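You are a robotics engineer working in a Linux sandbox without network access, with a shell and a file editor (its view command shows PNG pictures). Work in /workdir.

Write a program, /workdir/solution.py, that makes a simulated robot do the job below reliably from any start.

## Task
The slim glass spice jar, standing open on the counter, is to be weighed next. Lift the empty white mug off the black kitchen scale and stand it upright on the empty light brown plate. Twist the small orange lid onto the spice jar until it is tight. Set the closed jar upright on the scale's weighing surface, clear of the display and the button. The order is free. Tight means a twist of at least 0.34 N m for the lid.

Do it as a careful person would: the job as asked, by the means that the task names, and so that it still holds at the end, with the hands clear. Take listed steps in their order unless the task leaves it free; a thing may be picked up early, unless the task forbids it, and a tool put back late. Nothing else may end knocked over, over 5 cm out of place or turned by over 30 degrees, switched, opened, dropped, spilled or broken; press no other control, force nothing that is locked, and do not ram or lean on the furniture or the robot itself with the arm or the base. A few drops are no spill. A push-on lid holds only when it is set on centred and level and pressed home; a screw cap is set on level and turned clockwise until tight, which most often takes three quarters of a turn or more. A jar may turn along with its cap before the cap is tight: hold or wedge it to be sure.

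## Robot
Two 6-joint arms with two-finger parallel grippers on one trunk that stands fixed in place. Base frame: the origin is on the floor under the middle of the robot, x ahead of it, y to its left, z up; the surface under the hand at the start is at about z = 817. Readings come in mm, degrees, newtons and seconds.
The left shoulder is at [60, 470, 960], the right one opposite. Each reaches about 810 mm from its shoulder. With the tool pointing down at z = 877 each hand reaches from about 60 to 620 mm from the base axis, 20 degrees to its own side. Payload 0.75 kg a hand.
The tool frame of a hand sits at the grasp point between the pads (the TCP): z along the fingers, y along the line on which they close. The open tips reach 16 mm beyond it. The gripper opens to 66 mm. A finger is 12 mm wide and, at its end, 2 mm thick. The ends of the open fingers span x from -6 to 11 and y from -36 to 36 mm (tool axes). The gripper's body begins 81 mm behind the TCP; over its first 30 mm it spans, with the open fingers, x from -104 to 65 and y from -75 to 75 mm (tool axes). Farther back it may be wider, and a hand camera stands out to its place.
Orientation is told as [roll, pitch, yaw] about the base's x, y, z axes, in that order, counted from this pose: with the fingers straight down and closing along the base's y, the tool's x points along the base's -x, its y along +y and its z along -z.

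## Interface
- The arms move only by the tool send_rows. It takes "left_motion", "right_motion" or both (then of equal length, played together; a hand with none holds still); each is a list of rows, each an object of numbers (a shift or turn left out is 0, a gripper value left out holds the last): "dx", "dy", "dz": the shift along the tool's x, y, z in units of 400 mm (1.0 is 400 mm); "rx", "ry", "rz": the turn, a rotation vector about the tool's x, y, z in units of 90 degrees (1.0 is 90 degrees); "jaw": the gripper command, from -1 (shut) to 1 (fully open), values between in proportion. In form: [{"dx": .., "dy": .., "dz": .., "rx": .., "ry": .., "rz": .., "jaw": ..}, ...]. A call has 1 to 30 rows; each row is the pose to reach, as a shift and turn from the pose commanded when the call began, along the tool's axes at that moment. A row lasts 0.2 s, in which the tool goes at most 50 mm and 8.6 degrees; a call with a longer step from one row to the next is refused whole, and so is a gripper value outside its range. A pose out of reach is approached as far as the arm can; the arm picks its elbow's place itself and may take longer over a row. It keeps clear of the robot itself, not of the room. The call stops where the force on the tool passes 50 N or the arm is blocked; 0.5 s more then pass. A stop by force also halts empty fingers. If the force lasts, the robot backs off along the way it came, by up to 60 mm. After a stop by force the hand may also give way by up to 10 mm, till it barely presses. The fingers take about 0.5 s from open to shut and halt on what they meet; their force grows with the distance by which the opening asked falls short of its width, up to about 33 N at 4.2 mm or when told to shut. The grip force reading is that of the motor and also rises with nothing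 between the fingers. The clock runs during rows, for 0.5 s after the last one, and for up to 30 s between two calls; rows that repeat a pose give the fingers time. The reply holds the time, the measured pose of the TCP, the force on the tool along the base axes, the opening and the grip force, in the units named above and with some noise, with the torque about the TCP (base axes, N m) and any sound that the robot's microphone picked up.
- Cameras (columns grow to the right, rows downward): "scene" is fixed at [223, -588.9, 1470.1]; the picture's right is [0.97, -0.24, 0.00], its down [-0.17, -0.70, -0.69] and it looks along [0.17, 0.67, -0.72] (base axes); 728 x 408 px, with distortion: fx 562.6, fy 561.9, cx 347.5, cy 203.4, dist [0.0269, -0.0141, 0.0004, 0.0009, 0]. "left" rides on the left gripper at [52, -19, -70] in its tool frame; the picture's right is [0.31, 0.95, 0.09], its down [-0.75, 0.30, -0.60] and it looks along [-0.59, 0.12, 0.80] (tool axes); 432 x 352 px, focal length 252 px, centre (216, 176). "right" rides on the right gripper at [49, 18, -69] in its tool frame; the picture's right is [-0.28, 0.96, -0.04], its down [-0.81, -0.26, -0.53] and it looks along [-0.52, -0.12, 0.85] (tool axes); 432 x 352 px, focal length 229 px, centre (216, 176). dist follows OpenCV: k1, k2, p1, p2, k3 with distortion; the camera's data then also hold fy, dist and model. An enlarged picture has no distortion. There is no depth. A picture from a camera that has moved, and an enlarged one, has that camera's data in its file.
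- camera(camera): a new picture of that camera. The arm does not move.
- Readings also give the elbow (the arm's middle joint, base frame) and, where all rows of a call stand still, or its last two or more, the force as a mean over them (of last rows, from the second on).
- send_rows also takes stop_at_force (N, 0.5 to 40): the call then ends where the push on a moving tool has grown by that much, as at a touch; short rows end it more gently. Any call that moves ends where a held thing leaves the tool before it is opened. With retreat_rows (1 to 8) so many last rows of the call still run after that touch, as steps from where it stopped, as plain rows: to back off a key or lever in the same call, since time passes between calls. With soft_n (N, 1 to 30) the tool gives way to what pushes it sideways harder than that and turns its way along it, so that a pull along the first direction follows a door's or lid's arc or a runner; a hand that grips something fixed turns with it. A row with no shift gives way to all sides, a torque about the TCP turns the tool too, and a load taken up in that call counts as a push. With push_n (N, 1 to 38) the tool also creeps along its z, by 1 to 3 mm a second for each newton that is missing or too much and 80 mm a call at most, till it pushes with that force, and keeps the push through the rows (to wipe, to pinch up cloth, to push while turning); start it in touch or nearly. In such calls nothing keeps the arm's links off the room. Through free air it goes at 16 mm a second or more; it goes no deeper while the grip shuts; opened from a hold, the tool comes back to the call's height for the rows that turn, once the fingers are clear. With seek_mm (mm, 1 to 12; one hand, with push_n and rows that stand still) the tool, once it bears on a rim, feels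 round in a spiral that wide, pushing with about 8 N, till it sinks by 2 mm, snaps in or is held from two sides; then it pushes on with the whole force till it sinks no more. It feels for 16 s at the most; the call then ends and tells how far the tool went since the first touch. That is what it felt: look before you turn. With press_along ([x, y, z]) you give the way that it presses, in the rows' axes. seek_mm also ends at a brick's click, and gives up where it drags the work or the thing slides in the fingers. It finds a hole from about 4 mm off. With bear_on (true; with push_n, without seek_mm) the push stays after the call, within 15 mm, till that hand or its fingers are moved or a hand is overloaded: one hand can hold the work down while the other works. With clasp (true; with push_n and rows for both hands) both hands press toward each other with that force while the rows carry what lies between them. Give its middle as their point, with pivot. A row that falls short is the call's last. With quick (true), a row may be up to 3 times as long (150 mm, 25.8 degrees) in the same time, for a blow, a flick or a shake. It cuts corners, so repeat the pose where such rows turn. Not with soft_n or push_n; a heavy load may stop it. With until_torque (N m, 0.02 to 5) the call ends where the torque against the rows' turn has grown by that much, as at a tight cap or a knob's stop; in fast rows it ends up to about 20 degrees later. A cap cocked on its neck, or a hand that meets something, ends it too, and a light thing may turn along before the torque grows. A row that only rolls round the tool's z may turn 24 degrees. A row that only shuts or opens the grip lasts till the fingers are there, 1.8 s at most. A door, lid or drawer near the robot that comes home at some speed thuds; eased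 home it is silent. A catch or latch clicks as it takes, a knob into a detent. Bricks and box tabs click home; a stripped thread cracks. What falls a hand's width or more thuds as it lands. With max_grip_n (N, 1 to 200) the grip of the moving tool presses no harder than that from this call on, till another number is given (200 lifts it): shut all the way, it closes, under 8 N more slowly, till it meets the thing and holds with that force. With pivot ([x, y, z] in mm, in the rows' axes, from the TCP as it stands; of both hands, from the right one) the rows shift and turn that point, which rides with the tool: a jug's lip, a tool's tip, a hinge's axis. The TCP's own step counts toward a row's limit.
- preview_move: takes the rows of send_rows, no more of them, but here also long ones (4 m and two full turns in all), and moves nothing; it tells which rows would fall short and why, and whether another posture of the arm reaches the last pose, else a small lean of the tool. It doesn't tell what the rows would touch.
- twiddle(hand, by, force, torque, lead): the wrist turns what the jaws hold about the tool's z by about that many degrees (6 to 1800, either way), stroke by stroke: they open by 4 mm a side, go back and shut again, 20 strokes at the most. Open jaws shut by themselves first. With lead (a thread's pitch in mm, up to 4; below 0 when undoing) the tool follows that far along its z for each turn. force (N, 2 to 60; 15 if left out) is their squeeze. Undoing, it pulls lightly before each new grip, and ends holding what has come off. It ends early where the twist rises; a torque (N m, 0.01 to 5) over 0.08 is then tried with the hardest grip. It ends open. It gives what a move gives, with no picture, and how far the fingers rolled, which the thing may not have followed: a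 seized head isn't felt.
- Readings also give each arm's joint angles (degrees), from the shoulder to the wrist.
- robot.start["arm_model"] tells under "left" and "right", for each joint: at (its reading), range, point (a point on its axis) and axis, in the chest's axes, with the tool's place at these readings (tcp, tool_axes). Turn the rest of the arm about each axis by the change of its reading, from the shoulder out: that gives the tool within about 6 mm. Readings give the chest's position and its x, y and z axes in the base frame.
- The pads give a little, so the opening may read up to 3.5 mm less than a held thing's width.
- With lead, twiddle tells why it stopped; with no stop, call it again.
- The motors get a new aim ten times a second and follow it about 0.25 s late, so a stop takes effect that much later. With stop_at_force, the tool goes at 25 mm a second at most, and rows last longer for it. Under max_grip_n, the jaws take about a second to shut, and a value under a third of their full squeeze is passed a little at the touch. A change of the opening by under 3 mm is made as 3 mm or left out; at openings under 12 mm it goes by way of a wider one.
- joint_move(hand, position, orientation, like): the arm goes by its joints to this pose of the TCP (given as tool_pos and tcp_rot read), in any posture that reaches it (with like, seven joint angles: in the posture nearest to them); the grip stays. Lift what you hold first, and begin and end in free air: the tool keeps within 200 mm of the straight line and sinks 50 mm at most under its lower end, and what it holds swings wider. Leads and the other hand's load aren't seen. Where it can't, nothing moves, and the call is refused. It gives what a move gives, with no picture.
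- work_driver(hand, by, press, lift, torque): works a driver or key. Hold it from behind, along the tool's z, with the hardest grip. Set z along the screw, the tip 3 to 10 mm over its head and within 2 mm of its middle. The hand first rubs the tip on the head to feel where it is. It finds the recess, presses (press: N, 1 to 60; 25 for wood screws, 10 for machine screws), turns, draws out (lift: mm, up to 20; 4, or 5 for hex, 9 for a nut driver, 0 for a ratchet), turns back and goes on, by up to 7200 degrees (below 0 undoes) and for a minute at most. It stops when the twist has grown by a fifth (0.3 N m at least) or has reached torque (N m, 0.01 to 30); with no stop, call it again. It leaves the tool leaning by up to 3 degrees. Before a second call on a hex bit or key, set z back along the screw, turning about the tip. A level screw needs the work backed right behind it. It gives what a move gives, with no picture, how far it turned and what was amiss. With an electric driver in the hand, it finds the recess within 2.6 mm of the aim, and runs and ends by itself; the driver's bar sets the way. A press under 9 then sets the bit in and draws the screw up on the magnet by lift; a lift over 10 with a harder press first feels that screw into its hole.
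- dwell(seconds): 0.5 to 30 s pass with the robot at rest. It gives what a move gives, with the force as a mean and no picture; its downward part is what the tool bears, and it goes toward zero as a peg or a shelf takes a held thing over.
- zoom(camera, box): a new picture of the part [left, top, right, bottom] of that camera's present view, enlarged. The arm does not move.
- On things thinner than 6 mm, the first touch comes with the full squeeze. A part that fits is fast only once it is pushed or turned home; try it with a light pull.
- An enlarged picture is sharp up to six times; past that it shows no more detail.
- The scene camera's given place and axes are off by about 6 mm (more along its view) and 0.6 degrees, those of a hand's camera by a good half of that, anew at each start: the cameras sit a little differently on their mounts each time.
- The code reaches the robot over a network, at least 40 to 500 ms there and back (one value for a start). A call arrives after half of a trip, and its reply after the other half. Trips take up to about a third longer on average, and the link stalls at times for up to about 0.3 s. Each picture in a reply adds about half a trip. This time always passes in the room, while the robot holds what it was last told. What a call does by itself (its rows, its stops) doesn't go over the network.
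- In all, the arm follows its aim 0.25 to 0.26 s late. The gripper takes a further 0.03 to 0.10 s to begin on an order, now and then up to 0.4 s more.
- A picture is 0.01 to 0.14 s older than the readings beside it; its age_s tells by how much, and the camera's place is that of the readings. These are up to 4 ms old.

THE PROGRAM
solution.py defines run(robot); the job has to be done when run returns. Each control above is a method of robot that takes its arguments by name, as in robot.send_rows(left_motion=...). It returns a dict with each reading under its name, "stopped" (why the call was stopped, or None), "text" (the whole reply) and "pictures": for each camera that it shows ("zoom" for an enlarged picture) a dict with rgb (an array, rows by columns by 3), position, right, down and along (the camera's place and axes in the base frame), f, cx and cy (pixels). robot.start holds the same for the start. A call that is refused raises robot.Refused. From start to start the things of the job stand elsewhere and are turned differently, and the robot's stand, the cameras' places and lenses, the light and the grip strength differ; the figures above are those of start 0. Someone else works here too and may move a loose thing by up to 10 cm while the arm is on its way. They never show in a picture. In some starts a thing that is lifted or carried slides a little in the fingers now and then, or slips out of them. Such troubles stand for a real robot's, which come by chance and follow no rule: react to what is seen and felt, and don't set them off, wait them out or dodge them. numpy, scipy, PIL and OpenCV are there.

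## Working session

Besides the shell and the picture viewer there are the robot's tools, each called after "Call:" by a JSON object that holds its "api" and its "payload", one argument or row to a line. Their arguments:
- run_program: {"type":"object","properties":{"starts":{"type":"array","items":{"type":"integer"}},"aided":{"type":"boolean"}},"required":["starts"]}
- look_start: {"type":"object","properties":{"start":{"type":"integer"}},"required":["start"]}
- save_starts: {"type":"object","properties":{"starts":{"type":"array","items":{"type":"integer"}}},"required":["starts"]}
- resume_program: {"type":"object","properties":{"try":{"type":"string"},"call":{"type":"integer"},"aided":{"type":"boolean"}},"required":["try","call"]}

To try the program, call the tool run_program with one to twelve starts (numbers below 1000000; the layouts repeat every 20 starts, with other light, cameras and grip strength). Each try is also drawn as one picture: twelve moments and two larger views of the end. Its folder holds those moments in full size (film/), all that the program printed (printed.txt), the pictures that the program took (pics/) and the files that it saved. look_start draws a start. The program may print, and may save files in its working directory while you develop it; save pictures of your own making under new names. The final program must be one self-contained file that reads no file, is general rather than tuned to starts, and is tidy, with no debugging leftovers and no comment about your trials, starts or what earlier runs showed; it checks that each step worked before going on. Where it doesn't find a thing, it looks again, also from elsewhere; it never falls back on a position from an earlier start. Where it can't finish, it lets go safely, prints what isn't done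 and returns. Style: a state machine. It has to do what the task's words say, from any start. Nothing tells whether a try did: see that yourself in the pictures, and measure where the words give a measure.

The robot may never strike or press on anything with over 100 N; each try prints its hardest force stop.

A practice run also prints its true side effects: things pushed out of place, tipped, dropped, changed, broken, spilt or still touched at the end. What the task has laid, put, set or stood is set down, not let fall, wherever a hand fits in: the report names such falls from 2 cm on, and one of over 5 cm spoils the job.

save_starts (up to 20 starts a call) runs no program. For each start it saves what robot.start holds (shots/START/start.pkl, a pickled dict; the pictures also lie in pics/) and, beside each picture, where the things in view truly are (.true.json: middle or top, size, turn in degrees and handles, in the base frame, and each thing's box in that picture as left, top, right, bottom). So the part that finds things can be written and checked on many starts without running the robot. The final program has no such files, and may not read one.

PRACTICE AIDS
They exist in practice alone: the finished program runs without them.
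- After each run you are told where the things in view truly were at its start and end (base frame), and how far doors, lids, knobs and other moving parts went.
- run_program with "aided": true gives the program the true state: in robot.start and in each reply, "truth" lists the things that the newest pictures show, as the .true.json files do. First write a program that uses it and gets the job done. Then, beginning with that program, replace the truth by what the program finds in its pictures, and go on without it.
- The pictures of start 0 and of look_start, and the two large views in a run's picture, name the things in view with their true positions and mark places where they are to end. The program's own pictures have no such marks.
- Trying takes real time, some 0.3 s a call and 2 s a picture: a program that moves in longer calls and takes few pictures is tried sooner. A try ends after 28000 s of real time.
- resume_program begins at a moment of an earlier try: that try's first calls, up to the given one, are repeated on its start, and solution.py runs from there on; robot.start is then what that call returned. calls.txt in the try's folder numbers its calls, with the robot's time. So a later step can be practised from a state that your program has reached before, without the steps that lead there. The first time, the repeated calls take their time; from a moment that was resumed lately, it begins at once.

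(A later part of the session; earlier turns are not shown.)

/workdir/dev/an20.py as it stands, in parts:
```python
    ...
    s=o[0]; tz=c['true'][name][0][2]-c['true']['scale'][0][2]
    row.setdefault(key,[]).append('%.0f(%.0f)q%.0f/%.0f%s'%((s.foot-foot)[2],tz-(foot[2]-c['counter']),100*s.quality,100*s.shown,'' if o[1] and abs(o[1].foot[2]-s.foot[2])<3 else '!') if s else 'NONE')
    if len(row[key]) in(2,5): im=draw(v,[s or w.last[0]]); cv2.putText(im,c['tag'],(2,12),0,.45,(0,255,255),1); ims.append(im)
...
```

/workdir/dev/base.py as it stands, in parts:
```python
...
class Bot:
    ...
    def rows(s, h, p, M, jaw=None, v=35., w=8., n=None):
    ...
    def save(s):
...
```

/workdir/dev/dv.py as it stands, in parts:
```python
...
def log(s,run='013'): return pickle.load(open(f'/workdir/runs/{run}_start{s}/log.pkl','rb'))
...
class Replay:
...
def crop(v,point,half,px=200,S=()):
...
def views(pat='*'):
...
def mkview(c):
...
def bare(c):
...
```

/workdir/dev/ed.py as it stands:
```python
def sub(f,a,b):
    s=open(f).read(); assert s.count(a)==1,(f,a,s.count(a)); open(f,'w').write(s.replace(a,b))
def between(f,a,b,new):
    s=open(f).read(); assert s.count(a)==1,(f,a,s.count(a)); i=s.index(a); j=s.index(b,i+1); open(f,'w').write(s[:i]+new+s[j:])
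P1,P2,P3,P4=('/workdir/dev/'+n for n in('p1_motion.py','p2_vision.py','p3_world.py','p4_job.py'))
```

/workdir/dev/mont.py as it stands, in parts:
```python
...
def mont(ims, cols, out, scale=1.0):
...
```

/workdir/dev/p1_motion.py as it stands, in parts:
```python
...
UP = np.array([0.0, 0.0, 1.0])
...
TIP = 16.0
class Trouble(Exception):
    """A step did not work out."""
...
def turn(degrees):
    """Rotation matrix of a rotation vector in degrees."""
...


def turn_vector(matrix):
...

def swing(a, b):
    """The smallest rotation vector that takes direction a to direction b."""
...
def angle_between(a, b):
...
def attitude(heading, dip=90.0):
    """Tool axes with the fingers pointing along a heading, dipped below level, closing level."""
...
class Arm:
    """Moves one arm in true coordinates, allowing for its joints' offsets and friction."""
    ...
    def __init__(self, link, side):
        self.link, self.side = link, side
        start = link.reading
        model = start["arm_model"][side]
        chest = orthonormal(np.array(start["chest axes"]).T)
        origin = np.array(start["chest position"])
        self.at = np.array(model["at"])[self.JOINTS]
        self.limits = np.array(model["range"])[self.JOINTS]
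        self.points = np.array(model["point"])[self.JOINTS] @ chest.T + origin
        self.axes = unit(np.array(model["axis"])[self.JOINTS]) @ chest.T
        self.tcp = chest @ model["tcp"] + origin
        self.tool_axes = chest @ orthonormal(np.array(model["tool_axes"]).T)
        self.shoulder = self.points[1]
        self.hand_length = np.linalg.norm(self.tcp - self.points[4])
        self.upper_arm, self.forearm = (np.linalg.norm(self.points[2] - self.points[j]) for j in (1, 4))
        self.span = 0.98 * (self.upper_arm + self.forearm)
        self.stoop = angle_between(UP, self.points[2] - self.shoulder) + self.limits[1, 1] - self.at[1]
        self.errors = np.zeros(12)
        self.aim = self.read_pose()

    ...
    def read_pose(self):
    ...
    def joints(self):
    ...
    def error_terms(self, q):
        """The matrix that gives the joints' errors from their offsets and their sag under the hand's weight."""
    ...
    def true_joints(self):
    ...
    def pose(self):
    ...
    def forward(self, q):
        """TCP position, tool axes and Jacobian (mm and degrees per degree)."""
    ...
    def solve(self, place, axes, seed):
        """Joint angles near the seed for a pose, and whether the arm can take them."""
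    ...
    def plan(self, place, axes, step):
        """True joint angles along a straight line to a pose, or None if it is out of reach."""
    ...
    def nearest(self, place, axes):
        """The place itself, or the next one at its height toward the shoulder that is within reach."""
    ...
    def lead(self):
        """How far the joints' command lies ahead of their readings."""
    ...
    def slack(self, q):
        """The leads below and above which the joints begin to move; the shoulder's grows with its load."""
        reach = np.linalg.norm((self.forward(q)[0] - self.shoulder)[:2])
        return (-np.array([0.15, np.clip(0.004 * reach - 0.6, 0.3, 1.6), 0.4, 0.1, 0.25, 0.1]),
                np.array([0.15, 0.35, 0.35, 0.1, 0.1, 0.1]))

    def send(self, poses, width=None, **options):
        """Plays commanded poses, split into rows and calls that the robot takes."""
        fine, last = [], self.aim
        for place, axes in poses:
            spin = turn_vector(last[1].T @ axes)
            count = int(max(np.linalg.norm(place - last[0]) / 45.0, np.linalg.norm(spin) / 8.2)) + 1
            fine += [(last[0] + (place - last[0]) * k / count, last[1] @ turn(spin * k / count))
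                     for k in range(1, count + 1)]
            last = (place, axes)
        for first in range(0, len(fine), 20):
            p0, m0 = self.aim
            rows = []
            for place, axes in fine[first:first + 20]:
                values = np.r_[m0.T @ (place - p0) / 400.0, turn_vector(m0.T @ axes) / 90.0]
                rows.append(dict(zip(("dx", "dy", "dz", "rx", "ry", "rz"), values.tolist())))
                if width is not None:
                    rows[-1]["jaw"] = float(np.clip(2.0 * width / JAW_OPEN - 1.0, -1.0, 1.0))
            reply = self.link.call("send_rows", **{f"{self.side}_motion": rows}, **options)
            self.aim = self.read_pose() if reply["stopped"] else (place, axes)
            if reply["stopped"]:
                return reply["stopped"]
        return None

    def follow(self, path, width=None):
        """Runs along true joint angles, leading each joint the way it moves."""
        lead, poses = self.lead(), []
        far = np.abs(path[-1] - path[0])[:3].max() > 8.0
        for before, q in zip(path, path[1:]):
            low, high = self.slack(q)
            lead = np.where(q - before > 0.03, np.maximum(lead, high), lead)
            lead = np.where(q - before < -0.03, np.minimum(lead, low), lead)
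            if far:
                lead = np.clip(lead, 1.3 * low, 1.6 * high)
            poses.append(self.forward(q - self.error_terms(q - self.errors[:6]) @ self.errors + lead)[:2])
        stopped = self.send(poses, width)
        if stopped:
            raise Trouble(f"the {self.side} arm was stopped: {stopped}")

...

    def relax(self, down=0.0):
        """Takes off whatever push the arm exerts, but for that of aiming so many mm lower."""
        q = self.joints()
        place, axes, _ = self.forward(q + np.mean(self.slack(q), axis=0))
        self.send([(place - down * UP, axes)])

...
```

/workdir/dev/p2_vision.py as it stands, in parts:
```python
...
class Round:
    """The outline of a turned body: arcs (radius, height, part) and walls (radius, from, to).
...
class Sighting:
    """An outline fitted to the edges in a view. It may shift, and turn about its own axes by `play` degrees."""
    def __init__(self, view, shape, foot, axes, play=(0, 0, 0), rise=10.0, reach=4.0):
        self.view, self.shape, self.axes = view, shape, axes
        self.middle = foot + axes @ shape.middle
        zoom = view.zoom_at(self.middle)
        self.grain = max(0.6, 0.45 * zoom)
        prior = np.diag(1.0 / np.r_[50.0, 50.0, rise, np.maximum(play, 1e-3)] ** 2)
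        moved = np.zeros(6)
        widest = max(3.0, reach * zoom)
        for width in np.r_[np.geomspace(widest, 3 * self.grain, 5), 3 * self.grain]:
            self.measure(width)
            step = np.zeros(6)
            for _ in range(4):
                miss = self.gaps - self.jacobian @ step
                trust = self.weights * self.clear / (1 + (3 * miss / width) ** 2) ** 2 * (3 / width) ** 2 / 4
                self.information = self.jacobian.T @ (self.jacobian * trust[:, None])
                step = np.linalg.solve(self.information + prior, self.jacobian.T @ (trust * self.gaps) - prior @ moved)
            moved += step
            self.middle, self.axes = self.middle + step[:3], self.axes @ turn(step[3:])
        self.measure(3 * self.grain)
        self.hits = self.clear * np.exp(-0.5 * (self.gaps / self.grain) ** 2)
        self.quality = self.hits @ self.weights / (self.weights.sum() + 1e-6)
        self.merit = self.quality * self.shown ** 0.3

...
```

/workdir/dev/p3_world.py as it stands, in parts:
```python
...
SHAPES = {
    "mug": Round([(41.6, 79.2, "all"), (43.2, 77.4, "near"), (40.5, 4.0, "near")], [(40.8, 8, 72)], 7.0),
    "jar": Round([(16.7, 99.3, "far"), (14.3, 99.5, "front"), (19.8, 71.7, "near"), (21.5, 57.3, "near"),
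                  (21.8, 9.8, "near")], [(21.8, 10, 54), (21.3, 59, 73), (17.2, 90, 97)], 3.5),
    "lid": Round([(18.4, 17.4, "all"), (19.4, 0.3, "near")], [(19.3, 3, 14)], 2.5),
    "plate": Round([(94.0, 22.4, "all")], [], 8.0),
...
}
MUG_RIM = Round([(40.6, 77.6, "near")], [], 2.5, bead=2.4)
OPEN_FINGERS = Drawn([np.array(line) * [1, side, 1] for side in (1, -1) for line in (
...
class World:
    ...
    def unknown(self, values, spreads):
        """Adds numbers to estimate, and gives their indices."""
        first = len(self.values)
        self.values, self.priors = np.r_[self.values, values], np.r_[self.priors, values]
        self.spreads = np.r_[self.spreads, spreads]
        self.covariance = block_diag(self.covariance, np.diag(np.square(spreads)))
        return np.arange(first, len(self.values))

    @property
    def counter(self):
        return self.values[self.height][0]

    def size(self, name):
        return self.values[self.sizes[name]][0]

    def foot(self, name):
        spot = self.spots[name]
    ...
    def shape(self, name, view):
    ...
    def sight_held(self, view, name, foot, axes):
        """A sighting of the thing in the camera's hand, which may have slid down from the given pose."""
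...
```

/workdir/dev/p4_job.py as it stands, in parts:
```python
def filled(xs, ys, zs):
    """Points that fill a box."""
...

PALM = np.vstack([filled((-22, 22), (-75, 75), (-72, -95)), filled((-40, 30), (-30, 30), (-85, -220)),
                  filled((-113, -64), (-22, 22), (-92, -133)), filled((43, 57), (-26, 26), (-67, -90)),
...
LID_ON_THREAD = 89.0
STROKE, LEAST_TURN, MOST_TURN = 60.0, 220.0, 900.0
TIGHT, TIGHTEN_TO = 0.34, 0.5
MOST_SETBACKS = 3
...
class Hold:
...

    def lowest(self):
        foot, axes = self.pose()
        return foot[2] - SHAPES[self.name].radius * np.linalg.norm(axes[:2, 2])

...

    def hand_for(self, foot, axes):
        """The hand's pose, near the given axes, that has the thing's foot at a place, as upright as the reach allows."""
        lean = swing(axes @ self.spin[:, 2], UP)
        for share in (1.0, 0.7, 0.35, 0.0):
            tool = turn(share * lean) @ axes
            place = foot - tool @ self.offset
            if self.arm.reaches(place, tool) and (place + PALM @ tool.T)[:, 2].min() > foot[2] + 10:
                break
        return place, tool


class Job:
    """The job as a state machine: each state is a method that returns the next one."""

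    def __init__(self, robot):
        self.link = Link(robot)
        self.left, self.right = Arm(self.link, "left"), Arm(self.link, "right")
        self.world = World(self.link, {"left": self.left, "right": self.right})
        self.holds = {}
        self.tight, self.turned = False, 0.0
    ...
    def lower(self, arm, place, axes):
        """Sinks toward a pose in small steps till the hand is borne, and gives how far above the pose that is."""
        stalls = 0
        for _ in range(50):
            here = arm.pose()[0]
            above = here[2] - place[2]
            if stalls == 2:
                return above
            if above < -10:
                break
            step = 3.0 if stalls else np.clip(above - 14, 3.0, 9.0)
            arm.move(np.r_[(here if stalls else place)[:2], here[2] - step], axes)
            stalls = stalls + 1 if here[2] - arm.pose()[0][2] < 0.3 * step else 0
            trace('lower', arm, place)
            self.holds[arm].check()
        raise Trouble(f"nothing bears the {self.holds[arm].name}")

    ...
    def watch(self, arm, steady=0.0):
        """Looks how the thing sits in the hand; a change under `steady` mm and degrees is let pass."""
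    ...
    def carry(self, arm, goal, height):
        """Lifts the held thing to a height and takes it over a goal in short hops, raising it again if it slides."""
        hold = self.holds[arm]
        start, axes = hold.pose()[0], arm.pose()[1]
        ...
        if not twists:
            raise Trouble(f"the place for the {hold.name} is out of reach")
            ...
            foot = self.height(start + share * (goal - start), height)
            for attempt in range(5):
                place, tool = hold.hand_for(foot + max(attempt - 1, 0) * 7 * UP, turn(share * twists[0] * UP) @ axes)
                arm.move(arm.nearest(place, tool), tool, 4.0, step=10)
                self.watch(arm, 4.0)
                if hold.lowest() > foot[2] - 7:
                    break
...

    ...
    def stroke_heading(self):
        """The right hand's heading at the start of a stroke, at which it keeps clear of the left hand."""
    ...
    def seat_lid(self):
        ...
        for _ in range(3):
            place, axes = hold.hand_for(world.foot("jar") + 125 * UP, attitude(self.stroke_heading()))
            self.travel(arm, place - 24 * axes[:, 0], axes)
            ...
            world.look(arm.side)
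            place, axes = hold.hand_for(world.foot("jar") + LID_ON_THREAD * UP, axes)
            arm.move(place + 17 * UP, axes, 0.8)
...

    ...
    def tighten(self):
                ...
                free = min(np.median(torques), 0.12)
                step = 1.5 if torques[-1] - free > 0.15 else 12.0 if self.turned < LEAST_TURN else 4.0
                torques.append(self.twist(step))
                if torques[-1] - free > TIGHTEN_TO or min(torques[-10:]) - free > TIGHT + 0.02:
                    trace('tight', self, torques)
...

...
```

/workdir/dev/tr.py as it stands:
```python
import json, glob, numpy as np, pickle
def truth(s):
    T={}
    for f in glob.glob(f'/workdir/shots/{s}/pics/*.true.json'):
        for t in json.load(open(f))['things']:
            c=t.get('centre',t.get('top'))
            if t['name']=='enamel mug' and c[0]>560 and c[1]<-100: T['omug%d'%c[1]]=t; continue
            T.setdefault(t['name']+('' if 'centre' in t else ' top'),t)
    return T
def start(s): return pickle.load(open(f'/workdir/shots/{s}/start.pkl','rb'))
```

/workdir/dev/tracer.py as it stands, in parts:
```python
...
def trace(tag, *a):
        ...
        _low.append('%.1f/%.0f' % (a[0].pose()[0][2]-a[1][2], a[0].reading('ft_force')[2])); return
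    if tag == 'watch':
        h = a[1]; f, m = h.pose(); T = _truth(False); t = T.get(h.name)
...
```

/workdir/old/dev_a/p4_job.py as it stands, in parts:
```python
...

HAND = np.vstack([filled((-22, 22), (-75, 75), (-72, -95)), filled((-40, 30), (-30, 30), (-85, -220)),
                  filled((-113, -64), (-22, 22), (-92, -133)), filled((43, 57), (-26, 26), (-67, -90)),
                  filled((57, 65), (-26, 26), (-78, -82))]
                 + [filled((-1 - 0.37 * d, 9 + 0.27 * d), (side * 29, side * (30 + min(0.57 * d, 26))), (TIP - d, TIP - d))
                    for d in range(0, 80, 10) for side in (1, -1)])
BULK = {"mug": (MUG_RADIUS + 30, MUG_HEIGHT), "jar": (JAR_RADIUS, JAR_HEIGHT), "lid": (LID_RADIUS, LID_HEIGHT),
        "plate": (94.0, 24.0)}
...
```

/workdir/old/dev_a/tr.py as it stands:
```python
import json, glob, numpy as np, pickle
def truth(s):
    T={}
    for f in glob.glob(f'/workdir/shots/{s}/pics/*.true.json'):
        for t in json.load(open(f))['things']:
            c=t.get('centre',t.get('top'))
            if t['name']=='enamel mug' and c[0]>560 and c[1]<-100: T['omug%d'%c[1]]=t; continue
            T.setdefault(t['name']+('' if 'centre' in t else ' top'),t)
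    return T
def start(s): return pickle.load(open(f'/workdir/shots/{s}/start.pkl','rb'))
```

View /workdir/tmp/v.png

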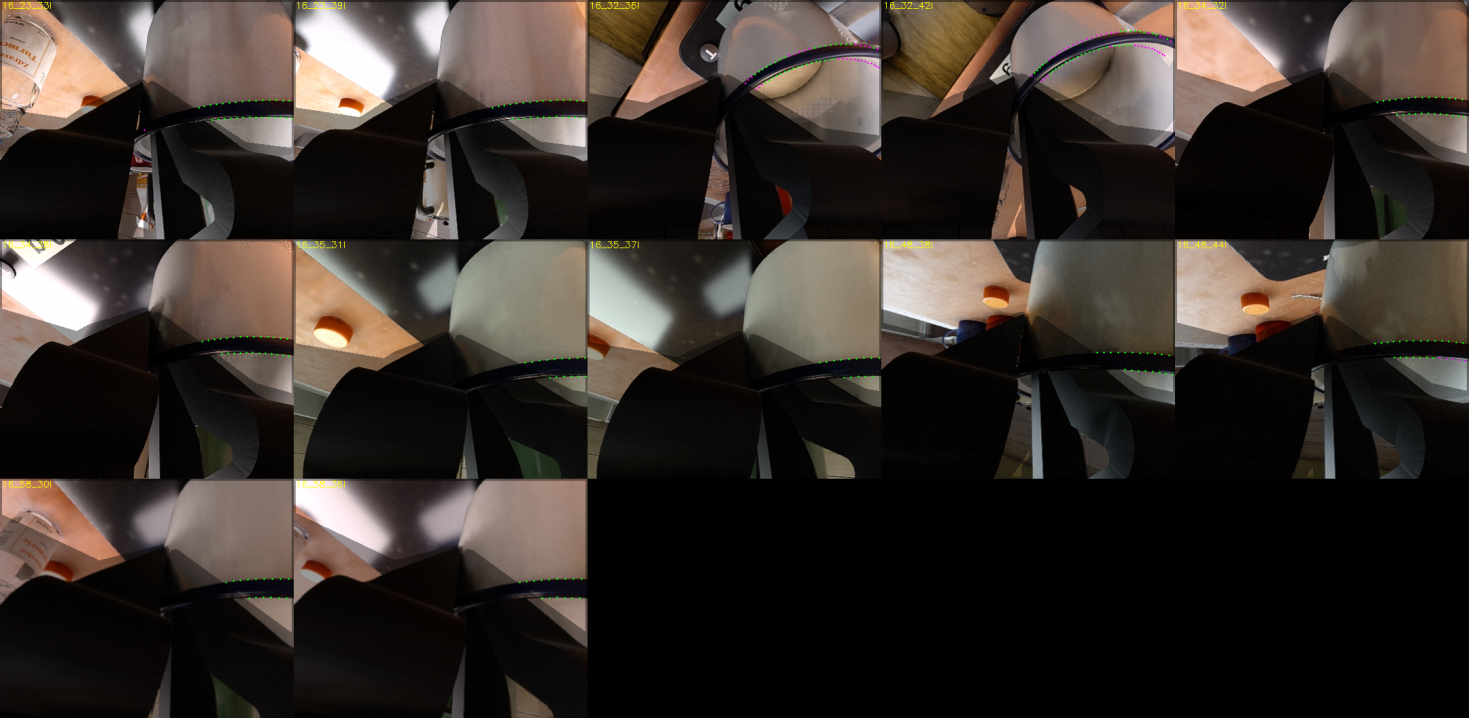

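```bash
cd /workdir/dev && sed -i 's/(s.foot-foot)\[2\],tz/(s.foot-foot)[2]-SHAPES[name].radius*np.linalg.norm(s.axes[:2,2]),tz/' an20.py && for p in 2 4; do sed -i "s/(MUG_RIM, [0-9]*) if/(MUG_RIM, $p) if/" p3_world.py; python3 an20.py mug | cut -c1-150; done
```

```text
1623l -1(1)q92/28 -3(1)q87/30 -2(-0)q92/29 -2(-1)q90/28 -2(-1)q92/27 -3(-1)q85/32 -2(0)q93/27 -2(-1)q87/29 -2(-1)q89/28 -2(-1)q93/26 -3(-1)q94/26 -2(-
1632l -7(-1)q59/49! -20(-12)q55/62 -19(-12)q57/62 -19(-12)q58/61 -45(-21)q52/75! -35(-22)q54/70 -41(-22)q54/75! -46(-22)q54/75! -40(-22)q55/74! -47(-2
1634l -4(1)q96/24 -4(1)q94/25 -4(1)q94/25 -4(0)q93/25 -4(1)q92/25 -5(-0)q91/25 -5(-1)q92/25 -4(-0)q92/25 -4(-1)q92/25 -5(-1)q92/25
1635l -1(-0)q98/15 -1(0)q97/15 -1(0)q97/16 -1(-0)q97/14 -1(-0)q97/14 -1(0)q98/14 -1(0)q97/15 -1(-1)q97/15 -1(-1)q97/16 -2(0)q97/15 -2(-1)q98/15
1648l -0(0)q96/19 -11(-14)q91/19 -11(-15)q94/19 NONE -19(-26)q80/25 -20(-21)q87/25 -19(-22)q87/25 -15(-17)q92/25 -15(-15)q95/25 -15(-17)q93/25 -15(-16
1658l -2(1)q98/13 -4(-0)q97/15 -4(0)q98/15 -4(-1)q98/15 -4(-1)q98/15 -4(-0)q97/15 -4(0)q97/15 -4(0)q97/15 -5(-3)q97/17 -6(-3)q97/17 -6(-2)q96/17
1623l -1(1)q95/27 -2(1)q91/28 -2(-0)q92/28 -2(-1)q90/28 -3(-1)q92/27 -3(-1)q85/32 -2(0)q94/27 -2(-1)q90/28 -2(-1)q93/27 -2(-1)q94/27 -2(-1)q95/27 -2(-
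1632l -10(-1)q60/53! -21(-12)q59/60 -21(-12)q57/60 -21(-12)q57/62 -37(-21)q53/72 -40(-22)q54/73 -35(-22)q54/71 -38(-22)q54/73! -40(-22)q55/73! -48(-25
1634l -4(1)q96/24 -4(1)q94/25 -4(1)q94/25 -4(0)q93/25 -4(1)q92/25 -5(-0)q91/25 -6(-1)q91/26 -4(-0)q92/25 -4(-1)q92/25 -5(-1)q92/25
1635l -1(-0)q98/15 -1(0)q97/15 -1(0)q97/16 -1(-0)q97/14 -1(-0)q97/14 -1(0)q98/15 -2(0)q97/15 -1(-1)q97/15 -2(-1)q98/15 -2(0)q97/15 -2(-1)q97/16
1648l -0(0)q96/19 -11(-14)q92/19 -11(-15)q94/19 NONE -19(-26)q80/25 -20(-21)q87/25 -19(-22)q88/25 -15(-17)q94/25 -14(-15)q95/25 -15(-17)q94/25 -15(-16
1658l -2(1)q98/13 -4(-0)q97/15 -4(0)q98/15 -4(-1)q98/15 -4(-1)q98/15 -4(-0)q97/15 -3(0)q98/15 -4(0)q97/15 -5(-3)q97/17 -6(-3)q97/17 -6(-2)q96/17
```

```bash
cd /workdir/dev && cat > an21.py <<'E'
from dv import *
import dv
want=('16_32_34l','16_32_36l','16_32_42l','16_32_45l','16_23_33l','16_34_32l','16_48_36l','16_58_30l','16_35_31l'); first={}
for c in views():
    h=c['holds'].get(c['cam'])
    if not h or h[0]!='mug': continue
    key=c['tag'][:5]; p,m=h[3]
    if key not in first: first[key]=((h[1]-p)@m,m.T@h[2])
    if c['tag'] not in want: continue
    foot,axes=p+m@first[key][0],m@first[key][1]; v=mkview(c); w=bare(c); o=[]
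    for b in (1.6,1.9,2.1,2.4):
        dv.MUG_RIM=Round([(43-b,80-b,'near')],[],2.5,bead=b); s=w.sight_held(v,'mug',foot,axes)
        o.append('q%.0f %s t%.0f'%(100*s.quality,(s.middle-foot-axes@s.shape.middle).round(),angle_between(UP,s.axes[:,2])) if s else '-')
    print(c['tag'],c['tilt']['mug'],*o,sep=' | ')
E
python3 an21.py
```

```text
16_23_33l | 0 | q90 [-12.   3.   5.] t1 | q93 [-7.  2.  3.] t1 | q94 [-3.  2.  1.] t1 | q91 [ 3.  1. -2.] t1
16_32_34l | 2 | q86 [-1. -2. -2.] t0 | q85 [-2. -1.  0.] t0 | q76 [ 1. -1. -3.] t1 | q60 [ 6. -1. -9.] t0
16_32_36l | 6 | q92 [-6.  1. -1.] t6 | q87 [-2.  1. -8.] t6 | q80 [  0.   1. -12.] t5 | q59 [  4.   1. -17.] t5
16_32_42l | 15 | q86 [-6.  2. -9.] t18 | q71 [ -4.   3. -18.] t19 | q69 [ -4.   2. -21.] t19 | q53 [ -3.   3. -24.] t18
16_32_45l | 15 | q85 [ -7.   3. -10.] t18 | q72 [ -5.   3. -19.] t20 | q72 [ -4.   3. -22.] t19 | q54 [ -3.   3. -26.] t19
16_34_32l | 0 | q93 [-14.  -2.   5.] t1 | q96 [-8. -3.  2.] t0 | q96 [-4. -3. -1.] t0 | q94 [ 2. -3. -4.] t0
16_35_31l | 1 | q84 [-14.  -1.   6.] t1 | q98 [-9. -2.  4.] t0 | q98 [-5. -2.  2.] t0 | q97 [ 1. -3. -0.] t0
16_48_36l | 0 | q91 [-15.  -1.   5.] t0 | q97 [-9. -1.  3.] t0 | q96 [-5. -1.  2.] t0 | q96 [ 1. -2. -0.] t0
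16_58_30l | 1 | q97 [-11.  -3.   5.] t1 | q98 [-6. -3.  2.] t1 | q97 [-2. -3. -1.] t1 | q97 [ 3. -3. -4.] t1
```

```bash
cd /workdir && for s in 23 34 35 48 58; do echo "-- $s"; sed -n '/== place_mug/,/== tighten/p' runs/016_start$s/show.txt | grep -v "look scene\|watch\|grip\|== [pts]" | sed 's/  */ /g; s/ w [0-9.]* [0-9.]*//; s/\. / /g; s/lid-jar//; s/turned//' | cut -c1-170 | grep -v "stroke *\(60\|180\) "; done
```

```text
-- 23
74 look left scale74 jar50
77 look left scale63 jar47
79 look left scale50 jar55
83 look left jar60
83 == hold_jar t129 m[ 3 -0.7 -3.2] j[ 1.9 -1.9 -2.7] l[ 2.3 -2.8 -2.7]
86 look right lid87 jar47
88 look right lid88 jar46
96 look right jar48
101 hover  0 Rz 126.2  [ 0 1 104.] tilt 1 0 rel 66 jyaw -164 jz 0
108 lower 1.3809512452355648 14.6/5 11.3/6 8.3/5 4.4/7 1.6/10 1.5/14 1.4/19
108 seated  0 Rz 109.9  [ 0 0 88.] tilt 1 1 rel 65 jyaw -166 jz 0
125 stroke  120 Rz 111.4 6 0 -1 -1 4  [ 0 -1 87.] tilt 0 0 rel 184 jyaw -166 jz 1
148 stroke  240 Rz 109.5 -1 4 5 5 7  [ 0 0 86.] tilt 0 0 rel 301 jyaw -166 jz 1
163 tight  280 Rz 109.3 4 5 5 7 3 8 5 6 5 6 3 5 19 62  [ 0 1 86.] tilt 1 1 rel 335 jyaw -169 jz 1
-- 34
72 look right mug50 scale66 NO-lid
74 look right scale59 NO-lid
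76 look right lid82
79 look left scale67 jar58
82 look left scale52 jar49
84 look left jar53
95 look left jar56
95 == hold_jar t163 m[ 1.6 1.8 -0.5] j[-0.7 1.2 -4 ] l[ 0.3 0.5 -0 ]
97 look right scale55 lid85
99 look right lid78
115 look right jar51
118 hover  0 Rz 124.4  [ 0 0 101.] tilt 2 1 rel 250 jyaw -39 jz 4
126 lower 1.0554431515951137 13.8/10 12.5/11 11.5/14 11.6/17 5.4/-1 1.2/2 1.3/4 1.1/1
126 seated  0 Rz 109.0  [ 0 1 88.] tilt 1 1 rel 250 jyaw -39 jz 2
143 stroke  120 Rz 110.2 5 4 2 6 4  [ 0 0 87.] tilt 0 0 rel 9 jyaw -39 jz 2
166 stroke  240 Rz 108.8 7 14 1 5 10  [ 0 -1 86.] tilt 1 1 rel 127 jyaw -40 jz 3
184 tight  278 Rz 109.1 14 1 5 10 -2 10 2 10 5 6 4 8 43 65  [ 0 0 86.] tilt 0 0 rel 160 jyaw -40 jz 3
-- 35
73 look right scale77 lid87 jar63
76 look left scale70 jar45
79 look left scale59 jar45
84 look left jar50
93 look left jar53
93 == hold_jar t147 m[ 3.2 2.8 -3.3] j[ 3 2.2 -3.8] l[ 3.6 0.7 -2.8]
96 look right lid86 jar57
98 look right lid75 jar58
106 look right jar60
117 hover  0 Rz 125.0  [ 0 0 102.] tilt 2 0 rel 50 jyaw 119 jz 1
120 lower 12.700440563629058 13.0/10 12.6/9 12.7/15
132 lower 0.7800343436750836 r119.2(1,0) r119.2(1,0) r119.3(0,1) r119.3(0,1) r117.7(-1,0) 5.9/-3 3.8/-4 1.3/10 0.8/16 0.8/0
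132 seated  0 Rz 109.9  [ 0 1 88.] tilt 1 1 rel 51 jyaw 120 jz 0
149 stroke  120 Rz 110.3 6 1 3 7 7  [ 0 0 88.] tilt 1 1 rel 169 jyaw 120 jz 1
172 stroke  240 Rz 108.5 11 10 7 11 5  [-1 1 86.] tilt 1 1 rel 286 jyaw 120 jz 1
188 tight  280 Rz 108.2 10 7 11 5 -1 9 9 11 11 10 9 11 17 86  [ 0 1 86.] tilt 2 2 rel 321 jyaw 120 jz 1
-- 48
87 look left scale62 lid63 jar41
90 look left scale50 jar45
92 look left jar50
96 look left jar51
96 == hold_jar t108 m[ 1 -0.1 -2.9] j[ 0.4 -0.4 -3.4] l[ 1.1 -0.8 -2.4]
99 look right scale67 lid86 jar56
101 look right lid82
108 look right jar55
114 hover  0 Rz 126.4  [ -1 1 102.] tilt 2 0 rel 292 jyaw 66 jz 1
120 lower 1.7176849619828545 12.5/7 9.3/7 5.1/6 2.9/6 2.1/10 1.7/2
120 seated  0 Rz 111.1  [ 0 1 88.] tilt 1 1 rel 292 jyaw 66 jz 0
139 stroke  120 Rz 111.6 5 5 4 5 2  [ 0 0 87.] tilt 0 0 rel 53 jyaw 67 jz 1
163 stroke  240 Rz 109.6 9 9 5 10 8  [-1 0 86.] tilt 1 1 rel 170 jyaw 66 jz 1
178 tight  276 Rz 108.7 9 9 5 10 8 10 11 13 17 16 23 22 21 78  [ 0 -1 86.] tilt 1 1 rel 202 jyaw 66 jz 1
-- 58
69 look right scale74 lid62 jar56
71 look right scale66 lid82 jar69
95 lower -0.007287302645636373 10.4/4 6.8/-0 4.4/5 1.1/4 -0.1/9 -0.0/16 -0.0/3
106 look left NO-jar
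109 look left NO-jar
112 look left NO-jar
125 look left jar52
125 == hold_jar t140 m[ 1.1 1.9 -0.3] j[ 1.5 -0.4 0.2] l[ 1.4 -0.9 0.2]
127 look right lid90 jar55
129 look right lid83 jar52
137 look right jar59
142 hover  0 Rz 125.7  [ -1 0 104.] tilt 2 0 rel 358 jyaw 160 jz 0
149 lower 1.5622804508764148 15.3/6 12.0/7 8.6/7 4.7/6 2.3/6 1.4/14 1.6/0
149 seated  0 Rz 110.1  [ 0 0 88.] tilt 1 1 rel 358 jyaw 160 jz 0
167 stroke  120 Rz 112.3 3 5 12 4 15  [ 0 0 87.] tilt 0 0 rel 116 jyaw 160 jz 2
190 stroke  240 Rz 111.6 8 12 7 12 5  [ 0 0 86.] tilt 0 0 rel 235 jyaw 160 jz 2
212 tight  276 Rz 109.4 19 18 30 26 28 30 36 34 40 40 40 39 41 69  [ 0 0 85.] tilt 0 0 rel 269 jyaw 160 jz 2
```

```bash
cd /workdir/dev && cat > an22.py <<'E'
from dv import *
D=[]
for f in sorted(glob.glob('/workdir/runs/01[4-9]_*/log.pkl')):
    L=pickle.load(open(f,'rb')); R=Replay(L); A={k:Arm(R,k) for k in('left','right')}; Q={k:A[k].joints() for k in A}
    for n,kw,r in L[1:]:
        if n!='send_rows': continue
        sd='left' if 'left_motion' in kw else 'right'; a=A[sd]; R.reading=r; p0,m0=a.aim; P=[(p0,m0)]
        for row in kw[sd+'_motion']: P.append((p0+m0@[row[k]*400 for k in('dx','dy','dz')],m0@turn([row[k]*90 for k in('rx','ry','rz')])))
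        a.aim=a.read_pose() if r['stopped'] else P[-1]
        q=a.joints(); dq=q-Q[sd]; Q[sd]=q
        if r['stopped'] or r[sd+'_grasp_force']>2 or abs(q[4])<20: continue
        qa=a.solve(*P[-1],q)[0]; qb=a.solve(*P[-2],qa)[0]; p,m,J=a.forward(q)
        Jw=J[:3]+np.cross(np.radians(J[3:].T),-200*m[:,2]).T; Jx=np.cross(np.radians(J[3:].T),100*m[:,0]).T
        for j in range(6):
            if abs(dq[j])>.4 and (qa-qb)[j]*np.sign(dq[j])>.3: D.append((j,np.sign(dq[j]),qa[j]-q[j],Jw[2,j],J[2,j]-Jw[2,j],Jx[2,j],abs(qa-qb)[j],hash(f+sd)%10000))
D=np.array(D); np.save('../tmp/lag.npy',D); np.set_printoptions(precision=3)
for j in range(6):
    for d in(-1,1):
        x=D[(D[:,0]==j)&(D[:,1]==d)&(D[:,6]<3)]; X=np.c_[np.ones(len(x)),x[:,3:6]]; c=np.linalg.solve(X.T@X+.01*np.eye(4),X.T@x[:,2])
        print(j,d,len(x),c,'sd %.2f -> %.2f'%(x[:,2].std(),(x[:,2]-X@c).std()),'range',x[:,3:5].min(0).round(1),x[:,3:5].max(0).round(1))
E
python3 an22.py; python3 tt.py 016 34 jar 85 94
```

```text
0 -1 122 [-0.038  0.     0.     0.   ] sd 0.22 -> 0.22 range [0. 0.] [0. 0.]
0 1 172 [0.277 0.    0.    0.   ] sd 0.24 -> 0.24 range [ 0. -0.] [ 0. -0.]
1 -1 164 [ 0.941  0.331 -0.026 -0.021] sd 0.65 -> 0.30 range [-10.3  -3.1] [-4.1  0.2]
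1 1 176 [ 1.532  0.136 -0.19   0.04 ] sd 0.33 -> 0.28 range [-10.3  -2.6] [-6.3  0.1]
2 -1 184 [ 0.131  0.061  0.154 -0.012] sd 0.63 -> 0.62 range [-5.2 -3.1] [-3.7  0.2]
2 1 175 [ 0.345 -0.053  0.029 -0.109] sd 0.46 -> 0.45 range [-5.2 -3.1] [-3.   0.1]
3 -1 104 [-0.56   0.031 -0.328 -0.031] sd 0.41 -> 0.33 range [-0.  -2.3] [0.  0.8]
3 1 54 [-0.29   0.045 -0.232 -0.119] sd 0.32 -> 0.26 range [-0.  -2.8] [0.  0.6]
4 -1 158 [-0.326  0.309  0.02  -0.008] sd 0.30 -> 0.30 range [-0.  -1.7] [0.  2.7]
4 1 203 [ 0.118 -0.001  0.12   0.082] sd 0.36 -> 0.34 range [-0.  -1.7] [0.  3.2]
5 -1 93 [-0.064  0.053  0.003 -0.1  ] sd 0.34 -> 0.34 range [-0. -0.] [0. 0.]
5 1 141 [ 0.431  0.229 -0.004  0.284] sd 0.34 -> 0.34 range [-0. -0.] [0. 0.]
85 t151.5 l5 276 -180 892 F -3 20 4 w 66.0 0.1  | jar 278 -186 879 f829 ti 0 y-40
86 t152.6 l1 276 -182 891 F -3 19 5 w 66.0 0.2  | jar 278 -186 879 f829 ti 0 y-40
87 t153.8 l1 276 -180 886 F 4 -22 -8 w 66.0 0.0  | jar 278 -186 879 f829 ti 0 y-40
88 t154.9 l1 275 -180 890 F 2 -3 -7 w 66.0 0.1  | jar 278 -186 879 f829 ti 0 y-40
89 t156.2 l1 277 -182 896 F -2 20 5 w 66.0 0.1  | jar 278 -186 879 f829 ti 0 y-40
90 t157.4 l1 276 -181 893 F 1 -3 3 w 66.0 0.0  | jar 278 -186 879 f829 ti 0 y-40
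91 t158.5 l1 274 -180 884 F 2 -20 -8 w 66.0 0.1  | jar 278 -186 879 f829 ti 0 y-40
92 t159.7 l1 275 -181 892 F -1 1 -6 w 66.0 0.0  | jar 278 -186 879 f829 ti 0 y-40
93 t161.6 l1 277 -181 896 F 1 -13 -8 w 42.1 33.2  | jar 279 -186 883 f832 ti 1 y-39
94 t162.7 l1 277 -181 896 F 0 2 1 w 42.1 33.4  | jar 279 -186 883 f833 ti 1 y-39
```

```bash
cd /workdir/dev && cat > an23.py <<'E'
from dv import *
np.set_printoptions(precision=2)
print(np.array([[*start(s)['left_tcp_rot'],*start(s)['right_tcp_rot']] for s in range(40)]).mean(0),np.array([[*start(s)['left_tcp_rot'],*start(s)['right_tcp_rot']] for s in range(40)]).std(0))
print([start(s)['left_joint angles'] for s in (0,20,1)],[start(s)['left_ft_force'] for s in (0,20,1)])
f=f'/workdir/runs/{sys.argv[1]}/log.pkl'; a0,a1=map(int,sys.argv[2:4])
L=pickle.load(open(f,'rb')); R=Replay(L); A={k:Arm(R,k) for k in('left','right')}; Q={k:A[k].joints() for k in A}
for i,(n,kw,r) in enumerate(L):
    if n!='send_rows': continue
    sd='left' if 'left_motion' in kw else 'right'; a=A[sd]; R.reading=r; p0,m0=a.aim
    row=kw[sd+'_motion'][-1]; a.aim=(p0+m0@[row[k]*400 for k in('dx','dy','dz')],m0@turn([row[k]*90 for k in('rx','ry','rz')]))
    q=a.joints(); dq=q-Q[sd]; Q[sd]=q; J=a.forward(q)[2]; tau=J[:3].T@r[sd+'_ft_force']*57.3/1000+J[3:].T@r[sd+'_torque']
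    if a0<=i<=a1: print(i,sd[0],'dq',dq,'lead',a.lead(),'tau',tau)
print(a.slack(q))
E
python3 an23.py 016_start34 83 94
```

```text
[ 0.6   0.46 -0.04 -0.52  0.45  0.03] [0.3  0.23 0.06 0.12 0.12 0.06]
[[52.1, 18.3, 0.0, 68.7, 0.0, 93.8, 52.1], [60.2, 15.2, 0.0, 67.7, 0.0, 97.9, 60.1], [51.2, 13.5, 0.0, 80.2, 0.0, 87.0, 51.1]] [[0.2, 0.6, 0.1], [-0.4, -0.2, 0.1], [0.1, 0.3, 0.0]]
83 l dq [ -3.56   8.59  -6.63 -15.08  -0.1   10.38] lead [-0.07  0.87 -0.75 -0.43  0.39  0.27] tau [-1.68 -2.17  1.61  0.67  1.92  0.05]
85 l dq [ -3.3    7.17 -11.16   1.6   -2.39  -5.26] lead [-0.16  0.67 -0.56  0.11 -0.6   0.02] tau [-2.94 -1.55  2.24  0.67  3.27 -0.03]
86 l dq [-0.09  0.35 -0.37 -0.08 -0.48 -0.05] lead [-0.08  0.43 -0.23  0.2  -0.46  0.26] tau [-2.74 -1.99  1.82  0.7   3.14  0.08]
87 l dq [ 0.01  0.    0.77 -0.32 -0.02  0.95] lead [ 0.22 -1.91  0.05  0.55  0.25 -0.43] tau [ 2.11  3.7  -1.28 -0.31 -3.32  0.06]
88 l dq [ 0.11 -0.46  0.1   0.27  0.14 -0.44] lead [ 0.25 -1.94 -0.71  0.6   0.38 -0.63] tau [-0.17  4.15  1.86  0.7  -1.17  0.06]
89 l dq [-0.09  0.17 -1.16  0.4   0.36 -1.01] lead [-0.1   0.4  -0.21  0.35  0.04  0.03] tau [-2.69 -1.82  2.02  0.68  2.62  0.02]
90 l dq [ 0.08  0.23  0.09 -0.12  0.06  0.17] lead [ 0.13  0.21  0.89 -0.23 -0.65  0.6 ] tau [-0.24 -2.13 -1.69 -0.49  0.03  0.04]
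91 l dq [ 0.02  0.05  1.16 -0.29 -0.9   0.77] lead [ 0.08 -1.88  0.48 -0.12 -0.28  0.4 ] tau [ 2.8   4.16 -0.67 -0.3  -2.7  -0.03]
92 l dq [-0.08 -0.51 -0.26 -0.09  0.12 -0.46] lead [-0.12 -1.84 -0.57  0.26  0.46  0.23] tau [ 0.79  4.25  2.61  0.78 -0.85 -0.03]
93 l dq [-0.04  0.04 -0.55  0.03  0.61  0.24] lead [-0.07 -1.85 -0.08  0.24 -0.14 -0.05] tau [ 1.72  4.3   0.52  0.2  -2.01  0.  ]
94 l dq [-0.01 -0.04  0.08 -0.21 -0.05  0.05] lead [ 0.01 -0.38 -0.09  0.   -0.02  0.25] tau [-0.24 -0.44 -0.02  0.12 -0.02  0.09]
(array([-0.15, -0.36, -0.4 , -0.1 , -0.25, -0.1 ]), array([0.15, 0.35, 0.35, 0.1 , 0.1 , 0.1 ]))
```

```bash
cd /workdir/dev && python3 an23.py 016_start23 152 162 | tail -12 | cut -c1-150; python3 an23.py 016_start35 107 117 | tail -12| cut -c1-150
```

```text
152 r dq [-0.01  0.   -0.01 -0.09 -0.05 -0.08] lead [-0.04 -0.42  0.15  0.28 -0.24 -0.31] tau [ 0.05  0.16 -0.44  0.12 -0.11 -0.02]
153 r dq [-0.04  0.01  0.01 -0.02 -0.16 -0.04] lead [ 0.04 -0.13  0.29  0.03 -0.45  0.01] tau [-0.26 -1.81 -3.01  0.13 -0.74  0.01]
154 r dq [-0.    0.02 -0.01 -0.   -0.03  3.4 ] lead [ 0.05 -0.13  0.27  0.03 -0.41  0.62] tau [ 0.49 -0.46 -0.82  0.16 -0.03 -0.03]
155 r dq [ 0.01 -0.02  0.03 -0.   -0.06  4.21] lead [ 0.05 -0.09  0.21  0.03 -0.33  0.42] tau [ 0.08 -0.36 -0.64 -0.08 -0.01 -0.08]
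156 r dq [-0.   -0.02  0.04  0.01 -0.05  3.79] lead [ 0.07 -0.04  0.14  0.02 -0.27  0.64] tau [-0.   -0.6  -1.67 -0.08 -0.52 -0.05]
157 r dq [ 0.02  0.03 -0.05 -0.03  0.04  4.23] lead [ 0.05 -0.05  0.15  0.05 -0.3   0.43] tau [ 0.08 -0.6  -1.47 -0.04 -0.39 -0.06]
158 r dq [-0.   -0.02  0.03  0.03 -0.07  3.99] lead [ 0.06  0.    0.08  0.02 -0.22  0.45] tau [-0.1  -1.01 -1.8  -0.1  -0.43 -0.05]
159 r dq [-0.01  0.03 -0.04  0.01  0.06  3.79] lead [ 0.07  0.    0.08  0.01 -0.26  0.66] tau [ 0.34 -0.79 -1.46  0.1  -0.29 -0.06]
160 r dq [ 0.03 -0.03  0.04 -0.07 -0.11  4.25] lead [ 0.05  0.06  0.    0.07 -0.14  0.42] tau [-0.42 -1.21 -2.09 -0.16 -0.49 -0.03]
161 r dq [-0.02  0.03 -0.02  0.04  0.02  3.86] lead [ 0.07  0.06 -0.02  0.03 -0.15  0.56] tau [ 0.08 -0.71 -1.82  0.05 -0.58 -0.05]
162 r dq [ 0.01  0.02 -0.02  0.06  0.15  3.39] lead [ 0.05  0.07 -0.04 -0.02 -0.29  1.17] tau [ 0.18  0.05  2.33 -0.16  1.25 -0.19]
(array([-0.15, -0.36, -0.4 , -0.1 , -0.25, -0.1 ]), array([0.15, 0.35, 0.35, 0.1 , 0.1 , 0.1 ]))
107 r dq [-3.03  4.04 -2.45  0.63 -0.09 -2.98] lead [ 0.05  0.6  -0.82  0.45  0.56 -0.  ] tau [-0.39  1.67  6.01 -0.24  3.38 -0.01]
108 r dq [-0.06  0.41 -0.53  0.4   0.44 -0.07] lead [ 0.41  0.43 -0.71  0.35  0.58  0.27] tau [-0.45  1.98  6.09 -0.3   3.29 -0.04]
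109 r dq [ 0.4  -0.01  0.26 -0.02  0.26 -0.01] lead [ 0.39 -1.3   0.23 -0.17  0.34  0.44] tau [-0.44 -0.88 -5.27 -0.16 -3.7  -0.03]
110 r dq [-0.4  -0.06  0.21 -0.4  -0.61  0.31] lead [ 0.11 -1.56 -0.7   0.08  0.12  0.41] tau [ 0.59  1.77 -0.85  0.12 -1.29 -0.07]
111 r dq [ 0.01 -0.04 -0.19  0.35  0.11 -0.17] lead [ 0.4  -1.69 -0.79  0.08  0.36 -0.07] tau [-0.14  3.57  2.24 -0.17 -0.41 -0.  ]
112 r dq [ 0.48 -0.09 -0.22 -0.08  0.25  0.1 ] lead [ 0.29 -1.71 -0.67  0.14  0.36  0.03] tau [-0.33  3.63  3.03 -0.09  0.17  0.  ]
113 r dq [-0.27 -0.06  0.18 -0.03  0.24  0.02] lead [-0.11  0.44  0.22  0.23  0.13 -0.19] tau [ 0.19 -2.19 -2.8   0.09 -0.78 -0.01]
114 r dq [-0.03  0.28 -0.35  0.17 -0.16 -0.46] lead [ 0.22  0.26 -0.18  0.14 -0.31  0.1 ] tau [-0.04  2.07  6.34 -0.03  3.91  0.05]
115 r dq [ 0.14 -0.04  0.03 -0.31 -0.25  0.21] lead [ 0.15 -1.29  0.55  0.13 -0.14  0.26] tau [-0.2  -0.34 -3.95 -0.04 -2.72 -0.06]
116 r dq [0.   0.04 0.09 0.12 0.22 0.17] lead [-0.22 -1.6   0.8   0.23  0.05  0.26] tau [ 0.61 -0.42 -5.22  0.1  -3.93 -0.07]
117 r dq [-0.03 -0.02  0.08 -0.06  0.02  0.09] lead [-0.32 -1.9   0.86  0.39 -0.33  0.17] tau [ 0.48  0.07 -4.06  0.07 -3.31 -0.04]
(array([-0.15, -0.36, -0.4 , -0.1 , -0.25, -0.1 ]), array([0.15, 0.35, 0.35, 0.1 , 0.1 , 0.1 ]))
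```

```bash
cd /workdir/dev && python3 - <<'E'
from ed import *
sub(P1,'''        self.errors = np.zeros(12)
''','''        self.errors, self.slack_learnt = np.zeros(12), np.zeros((2, 6))
''')
between(P1,'        return (-np.array([0.15, np.clip(','    def send(','''        return self.slack_learnt + [[-0.15, -np.clip(0.004 * reach - 0.6, 0.3, 1.7), -0.3, -0.1, -0.2, -0.1],
                                    [0.15, 0.3, 0.3, 0.1, 0.1, 0.1]]

''')
between(P1,'    def follow(','    def relax(','''    def follow(self, path, width=None, settle=0):
        """Runs along true joint angles, leading each joint the way it moves, and then rests for some rows."""
        lead, poses = self.lead(), []
        creeping = not settle and np.abs(path[-1] - path[0])[:3].max() < 8.0
        for before, q in zip(path, path[1:]):
            low, high = self.slack(q)
            if creeping:
                low, high = np.minimum(low, lead), np.maximum(high, lead)
            lead = np.select([q - before > 0.03, q - before < -0.03], [high, low], np.clip(lead, low, high))
            poses.append(self.forward(q - self.error_terms(q - self.errors[:6]) @ self.errors + lead)[:2])
        stopped = self.send(poses + poses[-1:] * settle, width)
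        if stopped:
            raise Trouble(f"the {self.side} arm was stopped: {stopped}")

    def move(self, place, axes=None, within=None, step=30.0, width=None):
        """Goes straight to a pose, then trims till it is there within so many mm."""
        axes = self.pose()[1] if axes is None else axes
        path = self.plan(place, axes, step)
        if path is None:
            raise Trouble(f"the {self.side} arm cannot reach {np.round(place)}")
        self.follow(path, width, 2 if within else 0)
        for _ in range(8 if within else 0):
            p, m = self.pose()
            trace('trim', self, p - place, within)
            if np.linalg.norm((p - place) * [1, 1, 0.6]) < within and np.linalg.norm(turn_vector(m.T @ axes)) < 1 + within / 2:
                break
            self.trim(path[-1], within)

    def trim(self, goal, within):
        """Moves the joints that are off their goal, and learns their slack from where they stop."""
        q = self.true_joints()
        lever = np.linalg.norm(self.forward(q)[2], axis=0)
        error = np.where(np.abs(goal - q) > np.maximum(0.4 * within / lever, 0.04), goal - q, 0.0)
        self.follow([q, q + error], settle=1)
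        left = goal - self.true_joints()
        stuck = left * error > 0.7 * error ** 2
        change = np.where(stuck, np.sign(error) * np.clip(np.abs(error), 0.12, 0.3), np.clip(0.7 * left, -0.3, 0.3))
        self.slack_learnt = np.clip(self.slack_learnt + change * [error < 0, error > 0], -0.7, 0.7)

''')
sub(P3,'MUG_RIM = Round([(40.6, 77.6, "near")], [], 2.5, bead=2.4)','MUG_RIM = Round([(41.0, 78.0, "near")], [], 2.5, bead=2.05)')
between(P4,'    def lowest(self):','    @property','''    def droop(self):
        """How far the thing's lean takes its bottom edge below its foot."""
        return SHAPES[self.name].radius * np.linalg.norm(self.pose()[1][:2, 2])

    def lowest(self):
        return self.pose()[0][2] - self.droop()

''')
between(P4,'    def hand_for(','class Job:','''    def hand_for(self, foot, axes):
        """The hand's pose with the given axes that has the thing's foot at a place."""
        return foot - axes @ self.offset, axes

    def levelled(self, axes):
        """The tool axes next to the given ones that have the thing upright."""
        return turn(swing(axes @ self.spin[:, 2], UP)) @ axes


''')
between(P4,'PALM = np.vstack(','BULK = ','''HAND = np.vstack([filled((-22, 22), (-75, 75), (-72, -95)), filled((-40, 30), (-30, 30), (-85, -220)),
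                  filled((-113, -64), (-22, 22), (-92, -133)), filled((43, 57), (-26, 26), (-67, -90)),
                  filled((57, 65), (-26, 26), (-78, -82))]
                 + [filled((-1 - 0.37 * d, 9 + 0.27 * d), (side * 29, side * (30 + min(0.57 * d, 26))), (TIP - d, TIP - d))
                    for d in range(0, 80, 10) for side in (1, -1)])
''')
sub(P4,'''                place, tool = hold.hand_for(foot + max(attempt - 1, 0) * 7 * UP, turn(share * twists[0] * UP) @ axes)
                arm.move(arm.nearest(place, tool), tool, 4.0, step=10)
                self.watch(arm, 4.0)
''','''                place, tool = hold.hand_for(foot + hold.droop() * UP, turn(share * twists[0] * UP) @ axes)
                arm.move(arm.nearest(place, tool), tool, 3.0, step=10)
                self.watch(arm, 6.0)
''')
sub(P4,"            for attempt in range(5):\n                place, tool","            for _ in range(4):\n                place, tool")
sub(P4,"            if above < -10:","            if above < -18:")
sub(P4,'''            place, axes = hold.hand_for(world.foot("jar") + 125 * UP, attitude(self.stroke_heading()))''','''            place, axes = hold.hand_for(world.foot("jar") + 125 * UP, hold.levelled(attitude(self.stroke_heading())))''')
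sub(P4,'''hold.hand_for(world.foot("jar") + LID_ON_THREAD * UP, axes)''','''hold.hand_for(world.foot("jar") + LID_ON_THREAD * UP, hold.levelled(axes))''')
sub(P4,"TIGHT, TIGHTEN_TO = 0.34, 0.5","TIGHT, TIGHTEN_TO = 0.34, 0.62")
sub(P4,"step = 1.5 if torques[-1] - free > 0.15 else","step = 1.2 if torques[-1] - free > 0.1 else")
sub(P4,"min(torques[-10:])","min(torques[-25:])")
T='/workdir/dev/tracer.py'
sub(T,"    if tag == 'watch':","""    if tag == 'trim':
        with open('trim.txt', 'a') as f: print(len(LOG.log)-1, a[0].side[0], a[2], *a[1].round(1), *a[0].slack_learnt.round(2).ravel(), file=f)
        return
    if tag == 'watch':""")
E
cat > an24.py <<'E'
# jar views: best fit near the truth (gauge corrected by the estimate) and the merit
from dv import *
ims=[]
for c in views():
    if c['cam']!='left' or 'jar' in c['away'] or 'jar' not in c['est']: continue
    f=c['est']['jar'][0]
    if np.linalg.norm(c['eye']-f)>290: continue
    v=mkview(c); w=bare(c); sh=w.shape('jar',v); s=Sighting(v,sh,f,np.eye(3),rise=3)
    if s.shown<.5: continue
    v.tag+=' %.0f'%(100*s.merit); ims.append((s.merit,crop(v,f+50*UP,68,290,[s])))
ims.sort(key=lambda x:x[0]); print(len(ims),[round(100*m) for m,_ in ims]); mont([i for _,i in ims[:15]],5,'../tmp/v.png')
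E
python3 an24.py
```

```text
25 [31, 37, 38, 38, 41, 41, 44, 44, 45, 45, 46, 47, 48, 49, 49, 50, 50, 51, 51, 52, 53, 53, 53, 54, 60]
```

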